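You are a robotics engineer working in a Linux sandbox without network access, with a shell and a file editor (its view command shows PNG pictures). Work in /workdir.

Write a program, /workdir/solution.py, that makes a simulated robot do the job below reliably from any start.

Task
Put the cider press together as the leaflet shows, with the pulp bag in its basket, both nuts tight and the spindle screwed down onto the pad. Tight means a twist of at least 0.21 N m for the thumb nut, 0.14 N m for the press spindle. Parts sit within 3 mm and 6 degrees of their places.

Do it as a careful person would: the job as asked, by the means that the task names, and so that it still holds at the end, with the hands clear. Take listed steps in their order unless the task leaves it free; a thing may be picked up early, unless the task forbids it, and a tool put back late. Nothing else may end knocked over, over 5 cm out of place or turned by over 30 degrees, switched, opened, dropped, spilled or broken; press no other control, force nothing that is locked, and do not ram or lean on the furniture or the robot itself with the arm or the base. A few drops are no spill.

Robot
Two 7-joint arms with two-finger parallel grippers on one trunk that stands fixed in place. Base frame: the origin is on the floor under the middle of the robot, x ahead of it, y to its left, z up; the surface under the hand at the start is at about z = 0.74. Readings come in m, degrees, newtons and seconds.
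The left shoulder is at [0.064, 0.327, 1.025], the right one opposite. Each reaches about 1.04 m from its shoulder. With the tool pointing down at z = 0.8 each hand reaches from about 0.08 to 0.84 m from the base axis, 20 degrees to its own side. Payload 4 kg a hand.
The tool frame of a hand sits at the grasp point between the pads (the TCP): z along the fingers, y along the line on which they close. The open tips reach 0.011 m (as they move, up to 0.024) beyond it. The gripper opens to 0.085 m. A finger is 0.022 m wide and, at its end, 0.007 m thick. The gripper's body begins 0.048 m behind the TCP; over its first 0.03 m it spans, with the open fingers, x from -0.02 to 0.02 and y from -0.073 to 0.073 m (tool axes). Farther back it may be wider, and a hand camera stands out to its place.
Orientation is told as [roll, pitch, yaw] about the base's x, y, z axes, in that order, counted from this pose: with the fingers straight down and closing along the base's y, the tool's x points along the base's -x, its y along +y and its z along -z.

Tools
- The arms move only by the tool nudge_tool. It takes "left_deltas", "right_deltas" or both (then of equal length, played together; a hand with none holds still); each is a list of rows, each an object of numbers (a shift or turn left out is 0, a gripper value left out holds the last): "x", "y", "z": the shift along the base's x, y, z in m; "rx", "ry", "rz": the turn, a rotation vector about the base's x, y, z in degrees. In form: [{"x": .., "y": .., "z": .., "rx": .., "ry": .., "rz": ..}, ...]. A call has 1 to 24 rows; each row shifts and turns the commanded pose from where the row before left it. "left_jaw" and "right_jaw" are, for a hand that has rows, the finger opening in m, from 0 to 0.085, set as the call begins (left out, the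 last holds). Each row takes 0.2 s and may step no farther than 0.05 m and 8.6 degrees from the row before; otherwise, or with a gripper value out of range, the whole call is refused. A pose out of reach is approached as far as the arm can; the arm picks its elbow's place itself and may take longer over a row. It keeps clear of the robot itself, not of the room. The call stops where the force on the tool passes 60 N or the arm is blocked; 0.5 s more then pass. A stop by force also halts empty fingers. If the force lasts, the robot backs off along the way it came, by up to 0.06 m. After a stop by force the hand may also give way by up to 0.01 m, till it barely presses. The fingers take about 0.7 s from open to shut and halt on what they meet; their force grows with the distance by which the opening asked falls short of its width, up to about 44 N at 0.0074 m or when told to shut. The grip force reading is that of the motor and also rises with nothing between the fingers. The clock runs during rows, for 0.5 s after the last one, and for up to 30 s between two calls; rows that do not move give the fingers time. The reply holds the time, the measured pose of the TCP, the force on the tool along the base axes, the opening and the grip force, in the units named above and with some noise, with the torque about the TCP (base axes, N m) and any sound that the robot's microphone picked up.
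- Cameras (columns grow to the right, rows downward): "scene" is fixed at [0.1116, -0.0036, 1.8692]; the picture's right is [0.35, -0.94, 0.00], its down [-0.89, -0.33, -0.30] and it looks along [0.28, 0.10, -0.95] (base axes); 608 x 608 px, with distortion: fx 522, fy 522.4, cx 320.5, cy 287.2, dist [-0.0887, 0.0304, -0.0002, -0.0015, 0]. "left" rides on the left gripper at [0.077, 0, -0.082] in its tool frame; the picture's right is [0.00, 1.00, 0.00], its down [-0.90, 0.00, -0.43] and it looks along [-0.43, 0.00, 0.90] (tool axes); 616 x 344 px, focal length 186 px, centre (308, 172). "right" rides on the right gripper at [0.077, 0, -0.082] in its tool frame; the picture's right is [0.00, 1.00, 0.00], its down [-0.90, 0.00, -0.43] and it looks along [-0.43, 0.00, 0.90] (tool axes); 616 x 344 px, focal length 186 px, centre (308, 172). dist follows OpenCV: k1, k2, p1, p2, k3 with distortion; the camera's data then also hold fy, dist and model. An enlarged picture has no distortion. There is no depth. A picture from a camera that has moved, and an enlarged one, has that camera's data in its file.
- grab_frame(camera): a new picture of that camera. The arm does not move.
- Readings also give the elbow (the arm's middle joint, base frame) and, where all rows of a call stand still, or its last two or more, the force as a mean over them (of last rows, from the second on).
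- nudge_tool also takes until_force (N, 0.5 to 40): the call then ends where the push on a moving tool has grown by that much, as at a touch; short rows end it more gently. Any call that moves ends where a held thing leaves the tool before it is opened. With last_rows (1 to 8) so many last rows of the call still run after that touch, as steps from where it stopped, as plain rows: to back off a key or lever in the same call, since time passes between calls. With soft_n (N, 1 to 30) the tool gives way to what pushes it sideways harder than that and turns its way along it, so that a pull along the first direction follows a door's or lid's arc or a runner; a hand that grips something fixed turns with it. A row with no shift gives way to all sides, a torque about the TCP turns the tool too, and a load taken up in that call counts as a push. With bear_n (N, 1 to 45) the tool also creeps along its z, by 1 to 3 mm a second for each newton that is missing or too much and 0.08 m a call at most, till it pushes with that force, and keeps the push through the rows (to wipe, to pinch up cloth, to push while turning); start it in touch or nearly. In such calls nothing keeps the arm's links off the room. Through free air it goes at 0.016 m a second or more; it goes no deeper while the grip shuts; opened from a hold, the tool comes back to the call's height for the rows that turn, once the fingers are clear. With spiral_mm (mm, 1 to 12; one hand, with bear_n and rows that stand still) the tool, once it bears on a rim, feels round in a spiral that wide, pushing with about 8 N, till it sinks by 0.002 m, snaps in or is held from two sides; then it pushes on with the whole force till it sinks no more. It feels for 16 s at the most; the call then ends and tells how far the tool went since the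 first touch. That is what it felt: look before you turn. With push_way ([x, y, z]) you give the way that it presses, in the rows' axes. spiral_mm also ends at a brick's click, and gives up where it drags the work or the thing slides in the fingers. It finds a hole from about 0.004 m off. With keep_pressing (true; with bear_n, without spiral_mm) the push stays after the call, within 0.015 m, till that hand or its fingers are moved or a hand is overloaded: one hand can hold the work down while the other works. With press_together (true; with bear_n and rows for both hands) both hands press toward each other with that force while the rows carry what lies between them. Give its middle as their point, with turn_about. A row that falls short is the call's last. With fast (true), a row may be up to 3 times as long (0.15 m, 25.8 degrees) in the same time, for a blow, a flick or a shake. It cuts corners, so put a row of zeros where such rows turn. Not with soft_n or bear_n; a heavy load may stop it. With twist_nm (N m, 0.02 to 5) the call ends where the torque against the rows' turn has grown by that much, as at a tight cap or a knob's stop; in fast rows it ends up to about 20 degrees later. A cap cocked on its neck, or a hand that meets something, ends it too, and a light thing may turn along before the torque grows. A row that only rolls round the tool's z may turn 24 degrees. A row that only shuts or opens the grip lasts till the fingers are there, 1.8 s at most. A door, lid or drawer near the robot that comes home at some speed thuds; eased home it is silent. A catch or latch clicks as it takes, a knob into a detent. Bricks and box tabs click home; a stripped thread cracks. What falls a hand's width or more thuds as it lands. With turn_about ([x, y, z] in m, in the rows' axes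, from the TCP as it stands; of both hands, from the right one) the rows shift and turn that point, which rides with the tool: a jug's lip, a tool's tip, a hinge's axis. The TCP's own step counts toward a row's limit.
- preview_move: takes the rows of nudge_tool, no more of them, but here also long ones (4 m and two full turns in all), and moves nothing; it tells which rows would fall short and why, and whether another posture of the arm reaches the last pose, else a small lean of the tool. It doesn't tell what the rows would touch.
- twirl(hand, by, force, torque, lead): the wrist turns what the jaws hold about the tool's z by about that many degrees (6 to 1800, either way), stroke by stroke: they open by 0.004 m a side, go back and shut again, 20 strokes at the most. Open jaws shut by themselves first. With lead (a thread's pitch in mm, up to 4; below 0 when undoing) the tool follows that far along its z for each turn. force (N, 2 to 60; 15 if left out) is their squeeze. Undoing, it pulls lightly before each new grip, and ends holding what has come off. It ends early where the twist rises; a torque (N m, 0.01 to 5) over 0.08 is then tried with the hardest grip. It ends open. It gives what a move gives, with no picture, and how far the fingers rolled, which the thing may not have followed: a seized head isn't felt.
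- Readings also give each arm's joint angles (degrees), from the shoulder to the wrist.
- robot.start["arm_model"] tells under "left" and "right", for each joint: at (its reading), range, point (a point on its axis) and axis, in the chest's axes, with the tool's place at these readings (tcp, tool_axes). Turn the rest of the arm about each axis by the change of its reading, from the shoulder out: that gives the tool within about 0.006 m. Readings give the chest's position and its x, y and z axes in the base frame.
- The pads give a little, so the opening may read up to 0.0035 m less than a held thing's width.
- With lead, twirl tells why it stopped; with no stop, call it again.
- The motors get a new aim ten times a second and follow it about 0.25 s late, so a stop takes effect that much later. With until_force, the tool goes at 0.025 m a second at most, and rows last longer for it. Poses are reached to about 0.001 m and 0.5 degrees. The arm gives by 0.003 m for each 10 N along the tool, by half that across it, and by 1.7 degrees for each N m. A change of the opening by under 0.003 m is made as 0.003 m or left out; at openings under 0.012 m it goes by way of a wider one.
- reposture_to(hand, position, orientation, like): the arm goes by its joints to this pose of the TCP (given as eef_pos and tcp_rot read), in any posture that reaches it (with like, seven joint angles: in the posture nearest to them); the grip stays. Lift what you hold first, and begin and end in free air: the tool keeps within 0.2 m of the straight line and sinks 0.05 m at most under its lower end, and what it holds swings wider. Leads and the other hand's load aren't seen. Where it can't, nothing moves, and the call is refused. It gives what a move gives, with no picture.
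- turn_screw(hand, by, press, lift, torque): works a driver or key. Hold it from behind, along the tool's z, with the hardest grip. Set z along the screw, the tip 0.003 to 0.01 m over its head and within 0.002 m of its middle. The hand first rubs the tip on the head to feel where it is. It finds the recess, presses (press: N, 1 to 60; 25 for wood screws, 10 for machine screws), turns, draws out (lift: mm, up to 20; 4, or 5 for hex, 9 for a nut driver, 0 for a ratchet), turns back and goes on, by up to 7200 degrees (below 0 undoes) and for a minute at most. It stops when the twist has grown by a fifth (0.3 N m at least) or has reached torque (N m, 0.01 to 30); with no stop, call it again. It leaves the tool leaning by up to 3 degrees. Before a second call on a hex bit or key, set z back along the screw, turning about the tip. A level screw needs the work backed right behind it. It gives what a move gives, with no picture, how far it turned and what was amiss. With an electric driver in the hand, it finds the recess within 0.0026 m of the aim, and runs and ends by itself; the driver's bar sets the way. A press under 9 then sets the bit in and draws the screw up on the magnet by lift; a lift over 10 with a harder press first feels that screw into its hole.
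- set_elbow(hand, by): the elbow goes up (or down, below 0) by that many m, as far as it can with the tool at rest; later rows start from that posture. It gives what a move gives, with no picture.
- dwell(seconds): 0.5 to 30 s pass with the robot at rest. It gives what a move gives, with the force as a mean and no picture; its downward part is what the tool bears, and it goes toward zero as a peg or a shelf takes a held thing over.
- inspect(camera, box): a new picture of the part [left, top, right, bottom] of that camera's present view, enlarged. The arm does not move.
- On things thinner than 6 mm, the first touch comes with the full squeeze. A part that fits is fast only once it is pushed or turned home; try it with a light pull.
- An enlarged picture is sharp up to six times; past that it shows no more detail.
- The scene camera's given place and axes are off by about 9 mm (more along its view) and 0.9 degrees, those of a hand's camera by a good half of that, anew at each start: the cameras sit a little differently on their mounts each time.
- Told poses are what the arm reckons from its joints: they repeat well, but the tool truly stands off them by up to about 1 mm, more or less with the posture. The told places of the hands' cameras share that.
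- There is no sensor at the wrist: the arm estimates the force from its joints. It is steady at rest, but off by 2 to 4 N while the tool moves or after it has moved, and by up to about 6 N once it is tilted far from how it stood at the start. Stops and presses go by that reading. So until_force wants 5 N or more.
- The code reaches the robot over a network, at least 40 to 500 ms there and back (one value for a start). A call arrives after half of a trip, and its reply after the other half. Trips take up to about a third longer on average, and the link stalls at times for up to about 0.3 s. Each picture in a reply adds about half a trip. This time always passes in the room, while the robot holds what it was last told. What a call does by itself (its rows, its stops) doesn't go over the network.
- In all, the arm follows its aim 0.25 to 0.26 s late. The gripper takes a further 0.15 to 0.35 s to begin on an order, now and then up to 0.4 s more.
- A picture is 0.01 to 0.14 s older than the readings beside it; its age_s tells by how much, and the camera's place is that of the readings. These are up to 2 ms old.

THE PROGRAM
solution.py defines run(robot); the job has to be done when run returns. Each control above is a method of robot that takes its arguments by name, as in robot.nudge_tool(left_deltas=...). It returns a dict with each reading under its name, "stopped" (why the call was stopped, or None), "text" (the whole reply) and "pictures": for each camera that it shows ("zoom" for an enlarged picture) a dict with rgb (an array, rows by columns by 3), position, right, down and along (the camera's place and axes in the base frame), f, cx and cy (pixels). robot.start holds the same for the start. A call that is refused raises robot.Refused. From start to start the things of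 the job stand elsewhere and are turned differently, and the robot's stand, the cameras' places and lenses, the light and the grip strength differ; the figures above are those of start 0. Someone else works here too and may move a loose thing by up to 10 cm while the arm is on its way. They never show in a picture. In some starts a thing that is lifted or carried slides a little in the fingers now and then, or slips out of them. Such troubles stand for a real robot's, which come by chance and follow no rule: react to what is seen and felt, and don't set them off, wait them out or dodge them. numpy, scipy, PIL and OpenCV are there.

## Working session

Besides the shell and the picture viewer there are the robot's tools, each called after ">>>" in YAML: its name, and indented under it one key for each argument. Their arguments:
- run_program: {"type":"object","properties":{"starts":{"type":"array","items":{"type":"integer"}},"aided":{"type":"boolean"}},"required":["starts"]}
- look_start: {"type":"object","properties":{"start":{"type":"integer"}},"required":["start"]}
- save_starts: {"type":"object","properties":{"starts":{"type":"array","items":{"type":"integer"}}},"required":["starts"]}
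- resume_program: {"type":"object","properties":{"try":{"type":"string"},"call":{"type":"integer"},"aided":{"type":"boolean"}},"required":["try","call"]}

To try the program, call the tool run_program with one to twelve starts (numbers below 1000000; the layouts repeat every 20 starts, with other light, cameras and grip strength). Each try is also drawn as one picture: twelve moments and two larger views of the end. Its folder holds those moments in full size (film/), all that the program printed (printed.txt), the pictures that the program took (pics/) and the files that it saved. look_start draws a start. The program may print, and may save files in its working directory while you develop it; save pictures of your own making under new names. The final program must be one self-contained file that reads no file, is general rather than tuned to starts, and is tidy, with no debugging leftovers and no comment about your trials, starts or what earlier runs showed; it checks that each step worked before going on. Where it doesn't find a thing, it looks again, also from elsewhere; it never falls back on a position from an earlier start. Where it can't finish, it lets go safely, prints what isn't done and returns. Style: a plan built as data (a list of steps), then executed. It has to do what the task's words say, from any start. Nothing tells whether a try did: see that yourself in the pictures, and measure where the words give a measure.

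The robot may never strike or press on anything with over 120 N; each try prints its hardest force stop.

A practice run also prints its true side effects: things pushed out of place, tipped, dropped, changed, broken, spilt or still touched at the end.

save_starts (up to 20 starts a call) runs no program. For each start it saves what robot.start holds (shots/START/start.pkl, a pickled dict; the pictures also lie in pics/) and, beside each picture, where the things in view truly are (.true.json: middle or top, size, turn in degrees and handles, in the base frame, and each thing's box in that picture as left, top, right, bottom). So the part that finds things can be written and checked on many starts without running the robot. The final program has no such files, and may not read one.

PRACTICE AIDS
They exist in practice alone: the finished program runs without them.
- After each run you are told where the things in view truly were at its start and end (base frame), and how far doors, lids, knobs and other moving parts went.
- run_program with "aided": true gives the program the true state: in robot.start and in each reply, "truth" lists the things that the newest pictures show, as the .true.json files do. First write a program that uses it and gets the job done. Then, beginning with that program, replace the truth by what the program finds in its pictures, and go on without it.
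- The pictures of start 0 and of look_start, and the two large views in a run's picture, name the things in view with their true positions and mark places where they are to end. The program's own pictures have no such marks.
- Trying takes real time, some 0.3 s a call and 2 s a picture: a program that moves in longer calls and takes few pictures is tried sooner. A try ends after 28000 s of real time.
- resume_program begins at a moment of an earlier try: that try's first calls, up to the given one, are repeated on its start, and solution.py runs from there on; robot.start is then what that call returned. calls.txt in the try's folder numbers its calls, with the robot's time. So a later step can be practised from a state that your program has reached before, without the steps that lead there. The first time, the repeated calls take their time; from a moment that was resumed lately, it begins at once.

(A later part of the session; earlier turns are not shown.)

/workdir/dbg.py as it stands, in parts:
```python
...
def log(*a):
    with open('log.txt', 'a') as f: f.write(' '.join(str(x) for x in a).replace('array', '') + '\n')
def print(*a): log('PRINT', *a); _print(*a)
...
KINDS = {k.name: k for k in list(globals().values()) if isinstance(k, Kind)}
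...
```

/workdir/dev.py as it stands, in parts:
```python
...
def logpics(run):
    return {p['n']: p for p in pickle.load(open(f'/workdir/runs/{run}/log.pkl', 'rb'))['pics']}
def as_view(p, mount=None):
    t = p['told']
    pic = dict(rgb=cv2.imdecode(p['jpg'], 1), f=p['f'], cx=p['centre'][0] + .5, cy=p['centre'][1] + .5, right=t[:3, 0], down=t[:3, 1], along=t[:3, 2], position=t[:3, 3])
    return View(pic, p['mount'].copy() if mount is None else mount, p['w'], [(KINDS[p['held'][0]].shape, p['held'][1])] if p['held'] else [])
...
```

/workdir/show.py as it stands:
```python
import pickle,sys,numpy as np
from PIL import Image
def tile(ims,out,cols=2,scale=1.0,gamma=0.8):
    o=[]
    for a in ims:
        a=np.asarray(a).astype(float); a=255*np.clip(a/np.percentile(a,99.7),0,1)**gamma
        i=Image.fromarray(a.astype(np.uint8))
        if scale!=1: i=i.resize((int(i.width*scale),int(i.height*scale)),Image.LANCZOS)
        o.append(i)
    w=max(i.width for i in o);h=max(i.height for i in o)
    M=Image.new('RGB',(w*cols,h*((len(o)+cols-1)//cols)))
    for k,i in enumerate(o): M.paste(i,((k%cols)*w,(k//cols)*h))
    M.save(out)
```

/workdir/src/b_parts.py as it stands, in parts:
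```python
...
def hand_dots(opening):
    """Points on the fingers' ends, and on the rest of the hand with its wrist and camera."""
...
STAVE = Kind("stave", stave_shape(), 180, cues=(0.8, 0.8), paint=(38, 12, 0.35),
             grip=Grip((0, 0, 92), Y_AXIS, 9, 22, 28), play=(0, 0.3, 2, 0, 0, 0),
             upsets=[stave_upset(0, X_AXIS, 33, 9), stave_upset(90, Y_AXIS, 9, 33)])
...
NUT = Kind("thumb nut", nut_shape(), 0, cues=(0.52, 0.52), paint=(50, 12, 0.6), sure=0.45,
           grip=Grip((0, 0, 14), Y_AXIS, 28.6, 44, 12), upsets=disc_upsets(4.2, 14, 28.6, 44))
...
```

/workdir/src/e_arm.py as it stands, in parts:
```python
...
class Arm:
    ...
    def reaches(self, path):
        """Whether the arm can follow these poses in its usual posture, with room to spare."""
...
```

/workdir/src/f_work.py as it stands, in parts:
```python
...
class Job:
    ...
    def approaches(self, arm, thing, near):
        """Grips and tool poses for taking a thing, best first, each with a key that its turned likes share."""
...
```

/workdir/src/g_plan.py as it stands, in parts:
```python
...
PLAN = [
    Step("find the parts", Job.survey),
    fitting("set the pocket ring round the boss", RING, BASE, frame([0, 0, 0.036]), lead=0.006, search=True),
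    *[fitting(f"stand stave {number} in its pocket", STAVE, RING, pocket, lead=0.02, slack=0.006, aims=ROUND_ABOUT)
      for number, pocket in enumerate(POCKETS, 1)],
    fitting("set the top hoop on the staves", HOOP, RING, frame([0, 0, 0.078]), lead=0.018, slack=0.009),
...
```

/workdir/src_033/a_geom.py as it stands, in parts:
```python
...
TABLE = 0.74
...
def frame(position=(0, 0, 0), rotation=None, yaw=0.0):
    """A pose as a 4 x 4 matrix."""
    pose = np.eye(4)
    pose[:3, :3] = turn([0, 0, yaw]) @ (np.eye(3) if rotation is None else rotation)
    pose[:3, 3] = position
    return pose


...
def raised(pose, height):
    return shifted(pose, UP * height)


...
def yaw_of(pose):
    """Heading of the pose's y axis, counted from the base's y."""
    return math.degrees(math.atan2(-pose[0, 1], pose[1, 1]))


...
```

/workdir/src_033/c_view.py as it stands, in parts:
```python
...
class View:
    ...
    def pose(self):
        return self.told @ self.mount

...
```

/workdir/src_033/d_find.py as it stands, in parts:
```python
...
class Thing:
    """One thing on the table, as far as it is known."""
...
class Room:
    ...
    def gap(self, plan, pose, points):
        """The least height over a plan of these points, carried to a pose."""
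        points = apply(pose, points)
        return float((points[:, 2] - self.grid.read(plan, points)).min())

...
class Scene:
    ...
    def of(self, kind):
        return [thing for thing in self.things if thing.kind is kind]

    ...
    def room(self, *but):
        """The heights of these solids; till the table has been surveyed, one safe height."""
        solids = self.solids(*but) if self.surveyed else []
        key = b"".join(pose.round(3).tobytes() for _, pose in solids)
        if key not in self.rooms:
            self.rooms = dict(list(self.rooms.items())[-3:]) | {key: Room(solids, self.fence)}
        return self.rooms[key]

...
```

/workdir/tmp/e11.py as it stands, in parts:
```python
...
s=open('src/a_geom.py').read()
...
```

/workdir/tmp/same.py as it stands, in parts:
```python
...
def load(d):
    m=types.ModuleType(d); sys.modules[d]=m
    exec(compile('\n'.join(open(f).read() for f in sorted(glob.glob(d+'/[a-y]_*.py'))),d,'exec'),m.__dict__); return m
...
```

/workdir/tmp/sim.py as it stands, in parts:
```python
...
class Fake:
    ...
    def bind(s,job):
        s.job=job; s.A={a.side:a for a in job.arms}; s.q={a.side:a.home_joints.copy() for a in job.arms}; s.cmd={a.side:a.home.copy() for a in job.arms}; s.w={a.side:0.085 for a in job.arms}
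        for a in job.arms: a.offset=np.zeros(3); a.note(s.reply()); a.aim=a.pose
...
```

```bash
cd /workdir && cat dbg.py | head -120; cat L S; cat tmp/v3.py; ls runs | tail -15
```

```text
# ---- development harness
import pickle, time as _time, traceback, base64, zlib
np.set_printoptions(suppress=True, linewidth=200, precision=4)
_print = print
def log(*a):
    with open('log.txt', 'a') as f: f.write(' '.join(str(x) for x in a).replace('array', '') + '\n')
def print(*a): log('PRINT', *a); _print(*a)
PICS = []; STATE = {'n': 0, 'truth': None, 'job': None}
def short(v):
    if isinstance(v, list) and v and isinstance(v[0], dict):
        return f"{len(v)}r" + str([round(sum(r.get(k, 0) for r in v) * m, 1) for k, m in (('x', 1e3), ('y', 1e3), ('z', 1e3), ('rx', 1), ('ry', 1), ('rz', 1))]).replace(' ', '')
    return round(v, 4) if isinstance(v, float) else v
class Spy:
    def __init__(s, robot): s.r = robot; s.start = robot.start; s.Refused = robot.Refused; STATE['truth'] = robot.start.get('truth')
    def __getattr__(s, name):
        def call(**k):
            r = getattr(s.r, name)(**k); STATE['n'] += 1
            if r.get('truth'): STATE['truth'] = r['truth']
            h = k.get('hand') or k.get('camera') or ('left' if 'left_deltas' in k else 'right')
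            t = f"  #{STATE['n']} {name[:6]} {h[0]} " + ' '.join(f"{a.replace(h + '_', '')}={short(v)}" for a, v in k.items() if a not in ('hand', 'camera', 'like', 'position', 'orientation'))
            if h + '_eef_pos' in r:
                arm = [a for a in STATE['job'].arms if a.side == h][0]
                R = Rotation.from_euler('xyz', r[h + '_tcp_rot'], degrees=True).as_matrix() @ TOOL_DOWN
                t += f" t={r['time_s']} p={(1e3 * (r[h + '_eef_pos'] - arm.offset)).round(1)} e={(1e3 * (r[h + '_eef_pos'] - arm.offset - arm.aim[:3, 3])).round(1)}{rotvec(R @ arm.aim[:3, :3].T).round(1)} F={np.round(r[h + '_ft_force']).astype(int)} Tz={r[h + '_wrist_torque'][2]} w={r[h + '_gripper_width'] * 1e3:.1f} q={np.round(r[h + '_joint angles']).astype(int)}"
                extra = (r['text'].split('chest axes')[-1] + '\n').split('\n', 1)[-1]
                extra = ' | '.join(l for l in extra.split('\n') if l.strip() and not l.startswith('truth') and l != r['stopped'])[:400]
                if r['stopped'] or extra: t += f" STOP={(r['stopped'] or '').replace('the force on the tool changed by as much as was asked', 'felt').split('; the commanded')[0][:140]} {extra}"
            log(' '.join(t.split()).replace('[ ', '['))
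            return r
        return call
def d6(a, b):
    D = inverse(a) @ b
    return np.r_[1e3 * D[:3, 3], rotvec(D[:3, :3])].round(1)
def true_of(thing):
    T = [t for t in STATE['truth'] or [] if t['name'] == thing.kind.name and 'centre' in t]
    if not T: return ''
    c = apply(thing.pose, thing.kind.shape.corners().mean(0) * ([1, 1, 1] if thing.kind is BASE else UP)); t = min(T, key=lambda t: np.linalg.norm(t['centre'] - c))
    return f"true-est {(1e3 * (t['centre'] - c)).round(1)} yaw {wrap(t['yaw'] - yaw_of(thing.pose), thing.kind.period or 1):.1f} tilt {t.get('tilt')} c {t['centre']}"
def after(cls, name, fn):
    old = getattr(cls, name)
    def new(s, *a, **k):
        t0 = _time.process_time(); pre = fn.pre(s, *a, **k) if hasattr(fn, 'pre') else None
        r = old(s, *a, **k); fn(s, r, pre, _time.process_time() - t0, *a, **k); return r
    setattr(cls, name, new)
def _pic(s, v, pre, dt, *a, **k):
    PICS.append(dict(n=STATE['n'], hand=s.side, jpg=cv2.imencode('.png', v.rgb)[1], f=v.f, centre=v.centre, told=v.told, mount=s.mount.copy(), w=s.opening, held=s.held and (s.held.kind.name, s.hold),
                     things=[(t.kind.name, t.pose.copy(), t.held) for t in s.scene.things], truth=STATE['truth']))
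after(Arm, 'picture', _pic)
after(Job, 'calibrate', lambda s, r, pre, dt, arm, v: log('CAL', arm.side, d6(np.eye(4), arm.mount), np.round(rotvec(arm.mount[:3, :3]), 2), f'{dt:.1f}s'))
after(Job, 'survey', lambda s, r, pre, dt: [log('FOUND', t.kind.name, t.pose[:3, 3].round(3), round(yaw_of(t.pose)), round(lean_of(t.pose)), true_of(t)) for t in s.scene.things if t.kind is not STAVE])
def _loc(s, r, pre, dt, t, v): log('LOCATE', t.kind.name, d6(pre, t.pose), true_of(t), f'{dt:.1f}s')
_loc.pre = lambda s, t, v: t.pose
after(Job, 'locate', _loc)
def _hold(s, r, pre, dt, arm, v): log('HOLD', f'{dt:.1f}s', d6(np.eye(4), frame([0, 0, -0.018]) @ arm.hold @ inverse(pre) @ frame([0, 0, 0.018])), true_of(Thing(arm.held.kind, v.tool @ arm.hold)), 'PRIOR', true_of(Thing(arm.held.kind, v.tool @ pre)).split(' tilt')[0])
_hold.pre = lambda s, arm, v: arm.hold
after(Job, 'check_hold', _hold)
after(Job, 'choose', lambda s, g, pre, dt, t, p: log('CHOOSE', t.kind.name, g.arm.side, g.grip.point, 'yaw', round(yaw_of(g.tool)), 'lean', round(lean_of(g.tool)), 'final' if g.place is p else ('stage', s.seat(g.place)[:3, 3], round(lean_of(s.seat(g.place)))), f'{dt:.1f}s'))
after(Job, 'lower', lambda s, r, pre, dt, arm, p, tool, *a: log('LOWER', r, (1e3 * (arm.pose[:3, 3] - tool[:3, 3])).round(1)))
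after(Job, 'sits', lambda s, r, pre, dt, t, p, v: log('CONFIRM', t.kind.name, r, d6(most_like(p.entries(s.seat(p)), t.pose), t.pose), true_of(t)))
after(Job, 'catch_thread', lambda s, r, pre, dt, arm, p: log('THREAD', r, (1e3 * (arm.held.pose[:3, 3] - s.seat(p)[:3, 3])).round(1)))
after(Job, 'touch_top', lambda s, r, pre, dt, arm, t, y: log('TOUCH', round(1e3 * (t.pose[2, 3] - s.seat(t.place)[2, 3]), 1)))
after(Job, 'seek', lambda s, r, pre, dt, t: log('SEEK', t.kind.name, t.pose[:3, 3].round(3), round(yaw_of(t.pose)), round(lean_of(t.pose)), true_of(t)))
def _lu(s, r, pre, dt, arm, p, tool): log('LINEUP', d6(tool, r), f'{dt:.1f}s')
after(Job, 'line_up', _lu)
_fit = fit
def fit(shape, pose, views, doubt, *a, **k):
    p, sh = _fit(shape, pose, views, doubt, *a, **k)
    if STATE.get('verbose') and (any(shape is t.mark for t in TARGETS + [RACK_HOLE] if t) or k.get('widths', (0,))[0] == 8): log('   fit', 'tip' if 'widths' in k else 'mark', d6(pose, p), round(sh, 2))
    if k.get('pad_views'): log('   calfit', round(sh, 2))
    return p, sh
_refine = refine
def refine(kind, pose, views, *a, **k):
    p, sh = _refine(kind, pose, views, *a, **k)
    if STATE.get('verbose') and kind is not RACK: log('   refine', kind.name, d6(pose, p), round(sh, 2))
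    return p, sh
_guesses = guesses
def guesses(kind, rest, floor, *a):
    for g in _guesses(kind, rest, floor, *a):
        if STATE.get('verbose') and kind is not RACK and (rest is not kind.rests[0] or floor > TABLE or kind.upsets): log('   guess', kind.name, kind.rests.index(rest), round(g[0], 2), g[1][:3, 3].round(3))
        yield g
KINDS = {k.name: k for k in list(globals().values()) if isinstance(k, Kind)}
TARGETS = [s.details[0] if s.details else None for s in PLAN]
def snapshot(job, k):
    T = job.scene.things
    return dict(k=k, n=STATE['n'], fence=job.scene.fence, outline=job.outline, start=STATE['start'],
                things=[(t.kind.name, t.pose, T.index(t.on) if t.on else None, TARGETS.index(t.place) if t.place else None, job.arms.index(t.arm) if t.arm else None) for t in T],
                arms=[dict(mount=a.mount.copy(), offset=a.offset, aim=a.aim) for a in job.arms])
RESUME = None; SNAPS = {}; LAST = 99; SKIP = False
_init = Job.__init__
def _new_init(job, spy):
    snap = STATE['snap'] = RESUME and pickle.loads(zlib.decompress(base64.b64decode(RESUME)))
    now = spy.start
    if snap: spy.start = snap['start']
    STATE['start'] = {k: v for k, v in spy.start.items() if k not in ('pictures', 'truth', 'text')}
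    STATE['start']['pictures'] = {h: {**spy.start['pictures'][h], 'rgb': np.zeros((9, 9, 3), np.uint8)} for h in ('left', 'right')}
    _init(job, spy); STATE['job'] = job
    if snap:
        STATE['n'] = snap['n']; job.scene.fence = snap['fence']; job.outline = snap['outline']
        job.scene.things = [Thing(KINDS[t[0]], t[1]) for t in snap['things']]
        for t, d in zip(job.scene.things, snap['things']):
            t.on = None if d[2] is None else job.scene.things[d[2]]
            t.place = None if d[3] is None else TARGETS[d[3]]; t.arm = None if d[4] is None else job.arms[d[4]]; t.disturbed = bool(t.arm)
        job.scene.surveyed = True
        for a, d in zip(job.arms, snap['arms']):
            a.mount[:] = d['mount']; a.offset = d['offset']; a.aim = d['aim']
        r = now if 'left_eef_pos' in now else spy.dwell(seconds=0.5)
        for a in job.arms:
            a.note(r)
            if snap.get('sync'): a.aim = a.pose
Job.__init__ = _new_init
_perform = Job.perform
def _new_perform(job, step):
    k = [s is step for s in PLAN].index(True)
    if STATE['snap'] and k < STATE['snap']['k'] or k > LAST: return
    if k: SNAPS[k] = snapshot(job, k); STATE['verbose'] = True
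    if k == LAST: return extra(job)
    if SKIP and step.action is Job.tighten: return
    log('STEP', k, step.text, 'after call', STATE['n'], 'cpu', round(_time.process_time()))
    try: _perform(job, step)
#!/bin/bash
# L run : short log (no plain moves)
sed 's/ q=\[[^]]* \([-0-9]*\)\]/ q7=\1/' runs/$1/log.txt | grep -v inspec | grep -E -v '^#[0-9]+ nudge_ . deltas=[^ ]* (jaw=[0-9.]* )?(until_force=8 )?t=[^S]*$' | cut -c1-${2:-300}
#!/bin/bash
# S run step [width]: short log of one step
awk -v k=$2 '/^STEP/{on=($2==k)} on' runs/$1/log.txt | sed 's/ q=\[[^]]* \([-0-9]*\)\]/ q7=\1/; s/ t=[0-9.]*//; s/nudge_ //; s/deltas=//; s/stopped in row [0-9]* ([a-z]* hand): //; s/until_force/uf/; s/-0\.0\b/0/g; s/0\.0\b/0/g' | grep -v inspec | grep -E -v '^#[0-9]+ . [^ ]* (jaw=[0-9.]* )?(uf=8 )?p=[^S]*$' | sed 's/  */ /g' | cut -c1-${3:-190}
from dev import *
import sys
Q=logpics(sys.argv[1]); ns=list(Q); print(ns)
a=sys.argv[2:]
sel=[int(x) for x in a] if a and int(a[0])>0 else ns[int(a[0]) if a else -6:][:6]
tile([drawn(Q[n]) for n in sel],'tmp/o.png',2,1,1)
033_start109
033_start110
033_start111
034_start101
034_start108
034_start111
034_start112
034_start113
034_start114
034_start115
034_start116
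034_start117
034_start118
034_start119
034_start120
```

View /workdir/runs/034_start120/film.png

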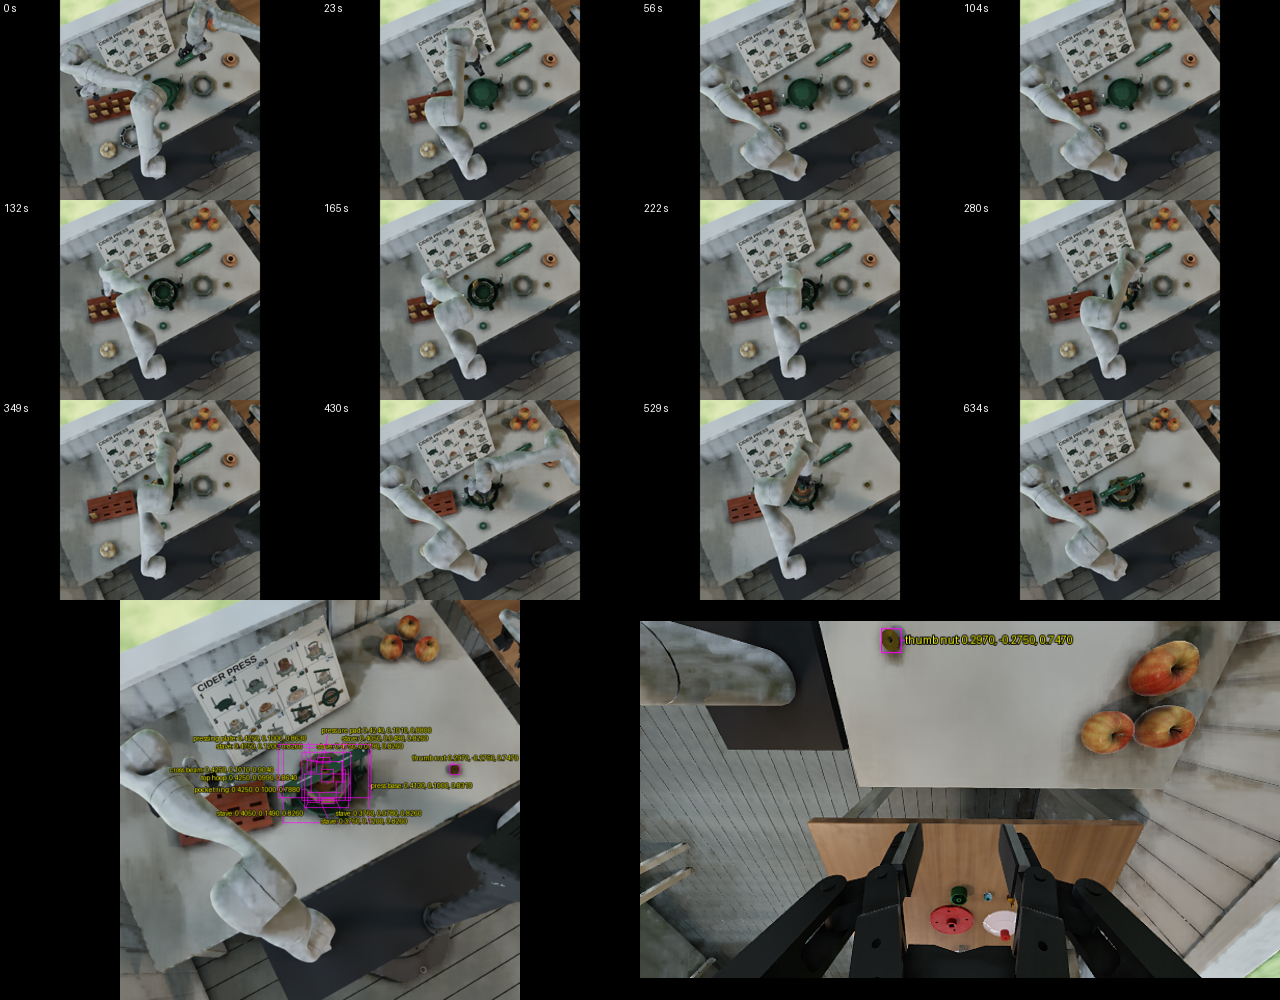

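```bash
cd /workdir && grep FOUND runs/034_start120/log.txt; ./S 034_start120 15 | head -60; ./py tmp/v3.py 034_start120 -4
```

```text
STEP 15 start the first thumb nut on its thread after call 377 cpu 56
CHOOSE thumb nut left (0, 0, 14) yaw 135 lean 0 final 0.1s
#379 repost r p=[420. -450. 1079.5] e=[-0. -0. -0.5][0.3 0.1 -0.1] F=[-1 2 0] Tz=-0.02 w=49.5 q7=104
 guess thumb nut 0 1.02 [0.574 0.134 0.74 ]
 refine thumb nut [ 1. -1.9 0. 0. 0. 0. ] 0.73
 refine thumb nut [1.1 0.9 0. 0. 0. 0. ] 0.73
LOCATE thumb nut [ 1.1 -2.1 0. 0. 0. 0. ] 0.1s
PRINT start the first thumb nut on its thread: the thumb nut is not where it should be
 guess thumb nut 0 0.81 [0.527 0.12 0.74 ]
 refine thumb nut [-0. -0.3 0. 0. 0. 0. ] 0.78
SEEK thumb nut [0.527 0.12 0.74 ] 0 0 
PRINT start the first thumb nut on its thread: the thumb nut cannot be taken as it lies
 guess thumb nut 0 0.8 [0.527 0.12 0.74 ]
 refine thumb nut [-0. 0.3 0. 0. 0. 0. ] 0.76
SEEK thumb nut [0.527 0.12 0.74 ] 0 0 
PRINT start the first thumb nut on its thread: the thumb nut cannot be taken as it lies
 guess thumb nut 0 0.8 [0.527 0.12 0.74 ]
 refine thumb nut [-0.3 -0.4 0. 0. 0. 0. ] 0.77
SEEK thumb nut [0.527 0.12 0.74 ] 0 0 
PRINT start the first thumb nut on its thread: the thumb nut cannot be taken as it lies
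 guess thumb nut 0 0.78 [0.527 0.12 0.74 ]
 refine thumb nut [-0.2 0.2 0. 0. 0. 0. ] 0.78
SEEK thumb nut [0.527 0.12 0.74 ] 0 0 
PRINT start the first thumb nut on its thread: the thumb nut cannot be taken as it lies
Traceback (most recent call last):
 File "solution.py", line 2040, in _new_perform
 try: _perform(job, step)
 ~~~~~~~~^^^^^^^^^^^
 File "solution.py", line 1850, in perform
 raise setback
 File "solution.py", line 1845, in perform
 return step.action(self, *step.details)
 ~~~~~~~~~~~^^^^^^^^^^^^^^^^^^^^^
 File "solution.py", line 1745, in fit_part
 arm = self.fetch(thing, place)
 File "solution.py", line 1708, in fetch
 grasp = self.take(thing, place)
 File "solution.py", line 1587, in take
 grasp = self.choose(thing, place)
 File "solution.py", line 1964, in new
 r = old(s, *a, **k); fn(s, r, pre, _time.process_time() - t0, *a, **k); return r
 File "solution.py", line 1541, in choose
 raise Awkward(thing)
<run_path>.Awkward: the thumb nut cannot be taken as it lies

PRINT Stopped: the thumb nut cannot be taken as it lies. Not done: start the first thumb nut on its thread; tighten the first thumb nut; start the second thumb nut on its thread; tighten the
[7, 9, 11, 13, 15, 17, 19, 21, 23, 27, 29, 31, 33, 35, 37, 39, 41, 43, 46, 53, 54, 56, 57, 64, 66, 75, 76, 77, 79, 80, 81, 88, 90, 98, 99, 100, 102, 103, 104, 112, 114, 123, 124, 125, 127, 128, 129, 136, 138, 146, 147, 148, 150, 151, 152, 159, 161, 169, 170, 171, 173, 174, 175, 181, 183, 191, 192, 193, 195, 196, 197, 205, 207, 218, 219, 220, 222, 223, 224, 231, 233, 242, 243, 244, 246, 247, 248, 256, 259, 267, 268, 269, 271, 272, 273, 280, 283, 291, 292, 294, 295, 303, 306, 316, 317, 319, 320, 327, 330, 339, 340, 341, 343, 344, 345, 352, 355, 364, 365, 366, 368, 369, 370, 377, 381, 392, 394, 398, 400, 404, 406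, 410, 412]
```

View /workdir/tmp/o.png

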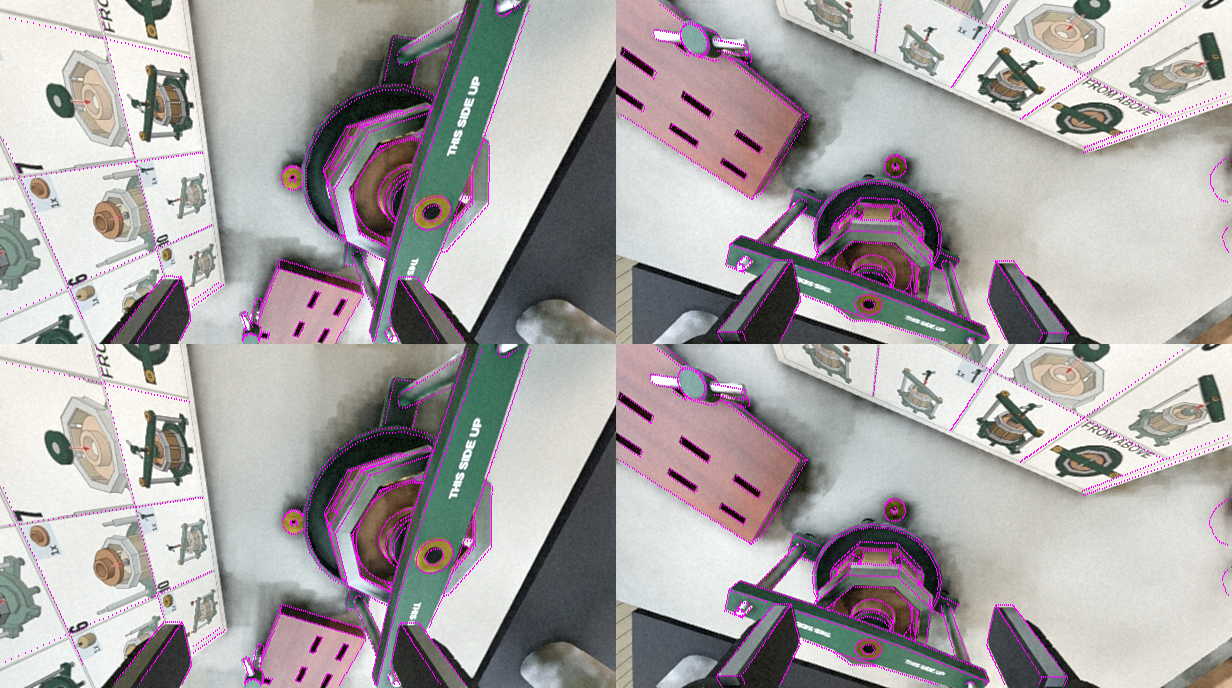

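```bash
cd /workdir && cat dev.py; sed -n 120,200p dbg.py; cat tmp/sim.py; cat tmp/why.py; ls runs/034_start120
```

```text
import glob,pickle,sys
for f in sorted(glob.glob('/workdir/src/[a-y]_*.py')): exec(compile(open(f).read(),f,'exec'))
from show import tile
np.set_printoptions(precision=4,suppress=True,linewidth=160)
def overlay(v,items,blockers=(),scale=1):
    a=v.rgb.astype(float); im=(255*np.clip(a/np.percentile(a,99.7),0,1)**0.8).astype(np.uint8)
    if scale!=1: im=cv2.resize(im,None,fx=scale,fy=scale,interpolation=cv2.INTER_CUBIC)
    for k,(s,T) in enumerate(items):
        o=v.outline(s,T,list(blockers)+[x for j,x in enumerate(items) if j!=k],400)[0]
        for p in v.project(apply(T,o))[0]: 
            x,y=np.rint((p+0.5)*scale-0.5).astype(int); im[y,x]=(255,0,255); im[min(y+1,im.shape[0]-1),x]=(255,0,255)
    return im
def crop(v,im,s,T,pad=15):
    p=v.project(apply(T,s.corners()))[0]; a=np.clip(p.min(0)-pad,0,v.size-2).astype(int); b=np.clip(p.max(0)+pad,a+2,v.size).astype(int)
    return im[a[1]:b[1],a[0]:b[0]]
KINDS = {k.name: k for k in list(globals().values()) if isinstance(k, Kind)}
def logpics(run):
    return {p['n']: p for p in pickle.load(open(f'/workdir/runs/{run}/log.pkl', 'rb'))['pics']}
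def as_view(p, mount=None):
    t = p['told']
    pic = dict(rgb=cv2.imdecode(p['jpg'], 1), f=p['f'], cx=p['centre'][0] + .5, cy=p['centre'][1] + .5, right=t[:3, 0], down=t[:3, 1], along=t[:3, 2], position=t[:3, 3])
    return View(pic, p['mount'].copy() if mount is None else mount, p['w'], [(KINDS[p['held'][0]].shape, p['held'][1])] if p['held'] else [])
def drawn(p, scale=1, names=None, pads=True):
    v = as_view(p)
    items = [(KINDS[n].shape, v.tool @ p['held'][1] if h and p['held'] else T) for n, T, h in p['things'] if names is None or n in names]
    return overlay(v, items + [(pads_shape(v.opening), v.tool)] * pads, scale=scale)
    try: _perform(job, step)
    except Exception:
        log(traceback.format_exc()); raise
Job.perform = _new_perform
_run = run
def run(robot):
    try: _run(Spy(robot))
    except Exception:
        log(traceback.format_exc()); _print(traceback.format_exc()[-600:])
    pickle.dump(dict(pics=PICS, snaps=SNAPS), open('log.pkl', 'wb'))
def extra(job): pass
"""kinematic dry run of the planner on jittered layouts: sim.py SEED0 SEED1"""
from dev import *
import glob,time,traceback
import builtins
class Fake:
    class Refused(Exception): pass
    def __init__(s,start): s.start=start; s.ev=[]; s.width=None; s.n=0
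    def bind(s,job):
        s.job=job; s.A={a.side:a for a in job.arms}; s.q={a.side:a.home_joints.copy() for a in job.arms}; s.cmd={a.side:a.home.copy() for a in job.arms}; s.w={a.side:0.085 for a in job.arms}
        for a in job.arms: a.offset=np.zeros(3); a.note(s.reply()); a.aim=a.pose
    def reply(s,stopped=None):
        r={'stopped':stopped}
        for h in s.q:
            r[h+'_eef_pos']=s.cmd[h][:3,3].copy(); r[h+'_tcp_rot']=Rotation.from_matrix(s.cmd[h][:3,:3]@TOOL_DOWN).as_euler('xyz',degrees=True); r[h+'_joint angles']=s.q[h]; r[h+'_gripper_width']=s.w[h]
        return r
    def nudge_tool(s,**k):
        h='left' if 'left_deltas' in k else 'right'; a=s.A[h]; L=a.linkage; s.n+=1
        if h+'_jaw' in k: s.w[h]=max(k[h+'_jaw'],s.width or 0) if k[h+'_jaw']==0 else k[h+'_jaw']
        assert 1<=len(k[h+'_deltas'])<=24
        for r in k[h+'_deltas']:
            d=np.array([r['x'],r['y'],r['z']]); v=np.array([r['rx'],r['ry'],r['rz']])
            assert np.linalg.norm(d)<=0.05 and np.linalg.norm(v)<=8.6,(d,v)
            p=frame(s.cmd[h][:3,3]+d,turn(v)@s.cmd[h][:3,:3]); q=L.solve(p,s.q[h])
            if q is None or (abs(q)>L.limits[:,1]+2).any() or q[3]<4: s.ev.append(f'short {h} {None if q is None else q.round()}'); continue
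            s.cmd[h],s.q[h]=p,q
            room=s.job.scene.room(*s.skip); g=room.gap(room.tight,p,hand_dots(round(s.w[h],3))[1])
            if g<0: s.ev.append(f'hit {g:.3f} {p[:3,3].round(3)} {[f.name for f in traceback.extract_stack()][-6:-2]}')
        return s.reply()
    skip=()
    def reposture_to(s,hand,position,orientation,like):
        s.cmd[hand]=frame(position,Rotation.from_euler('xyz',orientation,degrees=True).as_matrix()@TOOL_DOWN); q=s.A[hand].linkage.solve(s.cmd[hand],like,rounds=40)
        if q is None: s.ev.append('repost'); q=like
        s.q[hand]=np.array(q); return s.reply()
    def twirl(s,**k): return s.reply()
class Dry(Job):
    def locate(s,t,v): pass
    def relocate(s,*a): pass
    def seek(s,*a): pass
    def check_hold(s,*a): pass
    def sits(s,*a): return True
    def look_round(s,arm,thing,*a):
        v=Job.look_round(s,arm,thing,*a)
        if len(v)<2: s.robot.ev.append(f'views {len(v)}')
        return v
    def close_on(s,thing,g):
        s.robot.width=g.grip.width/1000-0.001; s.robot.skip=(thing,); s.log.append(f"{thing.kind.name[-4:]}:{g.arm.side[0]}{round(lean_of(g.tool))}"+('' if g.place.on else 'T')+('R' if g.place is RACK_HOLE else '') if lean_of(g.tool)>1 or not g.place.on or g.place is RACK_HOLE else g.arm.side[0])
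        Job.close_on(s,thing,g); s.robot.width=None; s.robot.skip=()
    def line_up(s,arm,place,tool):
        for o in place.viewpoints(tool): arm.travel(arm.above(o))
        return tool
    def lower(s,arm,place,tool,search):
        arm.glide(at_height(tool,arm.aim[2,3])); arm.glide(tool); return True
    def catch_thread(s,arm,place):
        n=len(s.robot.ev); th=arm.held; p=th.pose; Job.catch_thread(s,arm,place); th.pose=p; return True
    def let_go(s,arm,on=None):
        s.robot.skip=(arm.held,); Job.let_go(s,arm,on); s.robot.skip=()
    def touch_top(s,arm,thing,yaw):
        thing.pose=s.seat(thing.place); s.robot.skip=(thing,)
        try: Job.touch_top(s,arm,thing,yaw)
        except Missing: pass
Arm.picture=lambda s,*a: None
Arm.twirl=lambda s,t: True
Arm.twist=lambda s,a: s.play([s.aim@frame(yaw=y) for y in range(2,a+1,2)])
def layouts():
    out={}
    for d in sorted(glob.glob('runs/02[2-9]_start*')+glob.glob('runs/0[3-9]*_start*')):
        try: sn=pickle.load(open(d+'/log.pkl','rb'))['snaps'][1]
        except Exception: continue
        out[int(d.split('start')[1].split('_')[0])%20]=sn
    return out
def jitter(sc,rng,amount):
    for t in list(sc.things):
        if t.on or t.kind in (LEAFLET,APPLE): continue
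        for _ in range(30):
            old=t.pose; c=middle_of(t.kind,old)*[1,1,0]
            spin=rng.uniform(-1,1)*{RACK:20,BEAM:30}.get(t.kind,180)
            new=frame(c+np.r_[rng.uniform(-amount,amount,2),0],yaw=spin)@frame(-c)@old
            if t.kind is SPINDLE: new=frame(middle_of(t.kind,new)*[1,1,0]+UP*TABLE,yaw=rng.uniform(0,360))@t.kind.rests[int(rng.random()<0.7)].pose
            if t.kind in (NUT,PAD,PLATE,BAG) and rng.random()<0.3: new=frame(middle_of(t.kind,new)*[1,1,0]+UP*TABLE,yaw=rng.uniform(0,360))@t.kind.rests[int(rng.integers(1,len(t.kind.rests)))].pose
            room=sc.room(t,*sc.carried_by(t)); pts=apply(new,t.kind.dots)
            if (room.grid.read(grown(room.tight,7),pts)<TABLE+0.002).all() and pts[:,0].min()>0.21: sc.move(t,new); break
if __name__=='__main__':
    import os
    if os.path.exists('tmp/lay.pkl'): LAY=pickle.load(open('tmp/lay.pkl','rb'))
    else: LAY=layouts(); pickle.dump(LAY,open('tmp/lay.pkl','wb'))
    for seed in range(int(sys.argv[1]),int(sys.argv[2])):
        rng=np.random.default_rng(seed); key=sorted(LAY)[seed%len(LAY)]; sn=LAY[key]
        rob=Fake(sn['start']); job=Dry(rob); rob.bind(job); sc=job.scene; job.log=[]
        sc.fence=sn['fence']; job.outline=sn['outline']; sc.surveyed=True
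        sc.things=[Thing(KINDS[t[0]],t[1]) for t in sn['things']]
        for t,d in zip(sc.things,sn['things']): t.on=None if d[2] is None else sc.things[d[2]]
        if seed>=len(LAY): jitter(sc,rng,0.05)
        t0=time.time(); res='ok'; notes=[]
        print0=builtins.print; builtins.print=lambda *a: notes.append(' '.join(map(str,a)))
        for k,st in enumerate(PLAN[1:],1):
            n=len(rob.ev)
            try: job.perform(st)
            except Exception as e: res=f'FAIL {k} {e!r}' if isinstance(e,Setback) else traceback.format_exc(); break
            finally:
                if rob.ev[n:]: notes.append(f'[{k}] {len(rob.ev)-n}x {rob.ev[n]}')
        builtins.print=print0
        print(seed,'L',key,res,f'{time.time()-t0:.0f}s',' '.join(x for x in job.log if len(x)>1),'|'.join(dict.fromkeys(notes))[:400],flush=True)
from tmp.sim import *
LAY=pickle.load(open('tmp/lay.pkl','rb'))
for seed in map(int,sys.argv[1:]):
    rng=np.random.default_rng(seed); key=sorted(LAY)[seed%len(LAY)]; sn=LAY[key]
    rob=Fake(sn['start']); job=Dry(rob); rob.bind(job); sc=job.scene; job.log=[]
    sc.fence=sn['fence']; job.outline=sn['outline']; sc.surveyed=True
    sc.things=[Thing(KINDS[t[0]],t[1]) for t in sn['things']]
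    for t,d in zip(sc.things,sn['things']): t.on=None if d[2] is None else sc.things[d[2]]
    jitter(sc,rng,0.05)
    for k,st in enumerate(PLAN[1:],1):
        try: st.action(job,*st.details)
        except Setback as e:
            b=sc.of(BASE)[0].pose; pl=st.details[0]; t=getattr(e,'thing',None)
            print(seed,k,e,'base',b[:2,3].round(3),round(yaw_of(b)),'seat',job.seat(pl)[:3,3].round(3))
            if t:
                print('  thing',t.pose[:3,3].round(3),'rest',t.kind.rests.index(t.kind.rest_at(t.pose)), 'dist base',round(apart(b,t.pose),3))
                for arm in job.arms:
                    up=frame(t.pose[:3,3]*[1,1,0]+UP*TABLE); g=t.kind.grip
                    tool=tool_pose(apply(up,np.array(g.point)/1000)+UP*0.01,0)
                    print('  ',arm.side,'landings',len(list(job.landings(arm,t,pl,inverse(tool)@up,g.opening/1000))),'to table',[job.grasp_for(arm,t,on_table(t.kind,p)) is not None for p in itertools.islice(job.spots(t,t.kind.rest_at(t.pose),arm,(0,90)),4)])
            else:
                for a in job.arms: print('  ',a.side,a.aim[:3,3].round(3),a.joints.round(),a.held and a.held.kind.name,[x.pose[:3,3].round(3) for x in sc.things if x.kind is STAVE and x.on.kind is RACK][:2] if not a.held else '')
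            break
calls.txt
film
film.png
log.pkl
log.txt
pics
printed.txt
solution.py
```

```bash
cd /workdir && cat > tmp/awk.py <<'E'
from tmp.sim import *
def setup(run,k):
    sn=pickle.load(open(f'runs/{run}/log.pkl','rb'))['snaps'][k]
    rob=Fake(sn['start']); job=Dry(rob); rob.bind(job); sc=job.scene; job.log=[]
    sc.fence=sn['fence']; job.outline=sn['outline']; sc.surveyed=True
    sc.things=[Thing(KINDS[t[0]],t[1]) for t in sn['things']]
    TG=[s.details[0] if s.details else None for s in PLAN]
    for t,d in zip(sc.things,sn['things']):
        t.on=None if d[2] is None else sc.things[d[2]]; t.place=None if d[3] is None else TG[d[3]]
    return job,sc,TG
if __name__=='__main__':
    job,sc,TG=setup('034_start120',15)
    for t in sc.things:
        if t.kind is not STAVE: print(t.kind.name,t.pose[:3,3].round(3),round(yaw_of(t.pose)))
    nut=min(sc.of(NUT),key=lambda t:abs(t.pose[1,3]-0.13)); nut.pose=frame([0.527,0.12,TABLE])
    arm=job.arms[0]; room=sc.room(nut)
    rows={}
    for grip,tool,key in job.approaches(arm,nut,None):
        ends,rest=hand_dots(grip.opening/1000)
        a,b=room.gap(room.tight,tool,ends),room.gap(room.near,tool,rest)
        if a>0 and b>-0.02: print(key,round(yaw_of(tool)),round(a,4),round(b,4),arm.reaches([raised(tool,0.06),tool]),arm.reaches([tool]))
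E
./py tmp/awk.py
```

```text
press base [0.425 0.1   0.74 ] -90
leaflet [0.64  0.099 0.74 ] 4
rack [0.479 0.405 0.74 ] -104
cross beam [0.425 0.101 0.896] 90
pocket ring [0.425 0.1   0.776] 0
top hoop [0.425 0.099 0.854] 45
pressing plate [0.425 0.1   0.848] 60
pulp bag [0.426 0.101 0.782] -75
apple [ 0.726 -0.316  0.74 ] 0
apple [ 0.672 -0.424  0.74 ] 0
apple [ 0.765 -0.403  0.74 ] 0
apple [ 0.78  -0.661  0.74 ] 0
apple [ 0.696 -0.661  0.74 ] 0
thumb nut [ 0.299 -0.275  0.74 ] 0
thumb nut [0.574 0.137 0.74 ] 0
pressure pad [0.424 0.1   0.872] 0
spindle [0.565 0.338 0.74 ] 107
(0, 180, 8) -165 0.0037 -0.0095 True True
(0, 0, 8) -165 0.0037 -0.0095 True True
(0, 0, -36) 15 0.0034 0.009 False False
(0, 180, -36) 15 0.0034 0.009 False False
```

```bash
cd /workdir && ./S 034_start118 8 | head -50 | cut -c1-170; ./py tmp/v3.py 034_start118 -30 >/dev/null; grep -n inspec runs/034_start118/log.txt | tail -32 | cut -c1-40 | tr '\n' ' '
```

```text
STEP 8 stand stave 7 in its pocket after call 214 cpu 46
CHOOSE stave left (0, 0, 92) yaw 85 lean 0 final 0.0s
 refine stave [ 0.2 -0.1 0. 0. 0. -0.1] 0.82
LOCATE stave [-0.3 -0.7 0. 0. 0. -0.3] 1.0s
#223 l 20r[-1.4,-494.9,42.6,0,0,118.0] p=[461.9 45.4 909.4] e=[-0.3 -0.1 0.2][-0.2 0. -0. ] F=[-1 0 -1] Tz=0.17 w=0 q7=-64 STOP=the held thing left the tool
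PRINT stand stave 7 in its pocket: the stave slipped out of the fingers
 refine press base [ 0.6 0.1 0. 0. 0. -0.2] 0.71
 refine press base [0.6 0.1 0. 0. 0. 1.1] 0.71
 refine pocket ring [0.1 0.4 0. 0. 0. 0.1] 0.7
 refine stave [-7.3 0.4 0. 0. -0. -9.1] 0.36
 guess stave 0 0.6 [ 0.398 -0.237 0.74 ]
 guess stave 0 0.54 [ 0.371 -0.237 0.74 ]
 guess stave 0 0.47 [0.608 0.081 0.74 ]
 guess stave 0 0.57 [ 0.413 -0.228 0.767]
 guess stave 0 0.51 [ 0.386 -0.21 0.767]
 guess stave 0 0.5 [ 0.377 -0.24 0.767]
 guess stave 0 0.47 [0.623 0.096 0.767]
 guess stave 0 0.46 [0.47 0.321 0.767]
 guess stave 2 0.57 [0.188 0.247 0.756]
 guess stave 2 0.57 [0.188 0.155 0.756]
 guess stave 2 0.54 [ 0.197 -0.086 0.756]
 guess stave 2 0.54 [ 0.197 -0.178 0.756]
 guess stave 2 0.52 [0.188 0.22 0.756]
 guess stave 2 0.52 [0.188 0.128 0.756]
 guess stave 2 0.5 [0.188 0.274 0.756]
 guess stave 2 0.5 [0.188 0.182 0.756]
 guess stave 2 0.49 [0.197 0.355 0.756]
 guess stave 2 0.49 [0.197 0.263 0.756]
 guess stave 2 0.65 [0.206 0.232 0.784]
 guess stave 2 0.65 [0.206 0.14 0.784]
 guess stave 2 0.58 [0.221 0.355 0.784]
 guess stave 2 0.58 [0.221 0.263 0.784]
 guess stave 2 0.57 [0.206 0.259 0.784]
 guess stave 2 0.57 [0.206 0.167 0.784]
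 guess stave 2 0.56 [ 0.221 -0.071 0.784]
 guess stave 2 0.56 [ 0.221 -0.163 0.784]
 guess stave 2 0.55 [0.206 0.205 0.784]
 guess stave 2 0.55 [0.206 0.113 0.784]
 refine stave [11.1 -1.1 0. 0. 0. 0.1] 0.26
 refine stave [9.9 8.9 0. 0. 0. 0.1] 0.22
 refine stave [ 2.1 -10.3 0. 0. 0. 4. ] 0.48
 refine stave [ 1.7 -1.1 0. 0. 0. 0.1] 0.22
 refine stave [ 5.2 7.1 0. 0. 0. -8.1] 0.25
 refine stave [1.1 0.5 0. 0. 0. 0.1] 0.28
 refine stave [-11.7 0.1 0. 0. 0. -3.9] 0.52
 refine stave [-12.7 -3.2 0. 0. 0. 4.1] 0.25
 refine stave [ 0. -1.2 12.2 0.1 0. 0. ] 0.39
 refine stave [ 0. 1.3 -12.2 0.3 0. 0. ] 0.39
 refine stave [ 0. -3.8 -13. -1.6 -0. -0. ] 0.33
 refine stave [ 0. -0. -2.7 -2.4 -0. -0. ] 0.34
263:#189 inspec l box=[223, 124, 383, 21 270:#191 inspec l box=[0, 0, 616, 344] 280:#199 inspec l box=[187, 144, 415, 27 281:#200 inspec l box=[0, 0, 616, 344] 282:#201 inspec l box=[118, 75, 384, 223 284:#203 inspec l box=[187, 144, 415, 27 285:#204 inspec l box=[0, 0, 579, 324] 286:#205 inspec l box=[134, 63, 392, 207 300:#214 inspec l box=[230, 127, 378, 20 307:#216 inspec l box=[0, 0, 616, 344] 322:#228 inspec l box=[80, 0, 521, 246] 324:#230 inspec l box=[98, 0, 565, 261] 328:#232 inspec l box=[155, 42, 447, 205 330:#234 inspec l box=[139, 20, 488, 214 333:#236 inspec l box=[145, 37, 451, 208 335:#238 inspec l box=[144, 23, 483, 212 338:#240 inspec l box=[70, 0, 519, 251] 340:#242 inspec l box=[99, 0, 558, 257] 409:#244 inspec l box=[147, 32, 470, 212 411:#246 inspec l box=[111, 0, 511, 223] 437:#252 inspec r box=[58, 0, 524, 260] 439:#254 inspec r box=[57, 0, 542, 271] 527:#258 inspec r box=[29, 0, 588, 312] 529:#260 inspec r box=[49, 0, 575, 294] 623:#262 inspec r box=[143, 37, 465, 217 625:#264 inspec r box=[109, 8, 501, 227] 665:#276 inspec r box=[72, 0, 528, 255] 667:#278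 inspec r box=[52, 0, 535, 270] 747:#282 inspec r box=[32, 0, 591, 312] 749:#284 inspec r box=[32, 0, 595, 314] 859:#286 inspec r box=[123, 21, 483, 222 861:#288 inspec r box=[106, 3, 511, 229] 
```

```bash
cd /workdir && cat > tmp/v6.py <<'E'
from dev import *
Q=logpics(sys.argv[1])
def raw(p):
    a=as_view(p).rgb.astype(float); return (255*np.clip(a/np.percentile(a,99.7),0,1)**0.7).astype(np.uint8)
tile([raw(Q[int(n)]) for n in sys.argv[2:]],'tmp/o.png',2,1,1)
E
./py tmp/v6.py 034_start118 232 234 236 238
```

```text
(no output)
```

View /workdir/tmp/o.png

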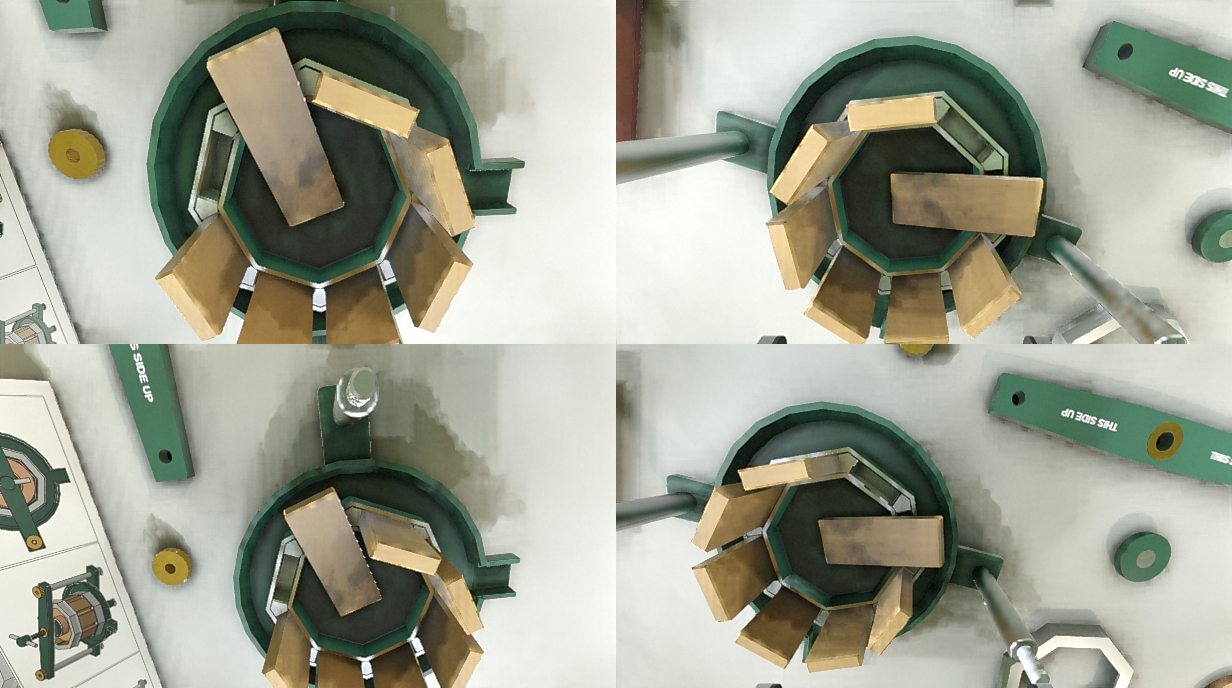

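```bash
cd /workdir && cat tmp/drops.py; ./py tmp/drops.py 'runs/03*' | cut -c1-170 | tail -70
```

```text
import re,glob,sys
for f in sorted(glob.glob('/workdir/runs/'+(sys.argv[1] if len(sys.argv)>1 else '02[2-9]')+'_*/log.txt')):
    L=open(f).read().split('\n'); out=[]
    for i,l in enumerate(L):
        if l.startswith('PRINT') and 'slipped' in l:
            j=i
            while not L[j].startswith('#'): j-=1
            k=j
            while 'jaw=0.0 ' not in L[k]: k-=1
            P=lambda s: [float(x) for x in re.search(r' p=\[([^]]*)\]',s)[1].split()]
            a,b=P(L[k]),P(L[j]); s=next((x for x in L[i:] if x.startswith('SEEK')),'')
            out.append(f"{l.split(': ')[-1][4:-27]:14s} #{L[j].split()[0][1:]} d={[round(y-x) for x,y in zip(a,b)]} {s[5:150].split('true-est')[0]} {re.search(r'tilt [^ ]*',s)[0] if 'tilt' in s else ''}")
    for o in out: print(f.split('/')[3],o)
    if not out: print(f.split('/')[3],'-')
```

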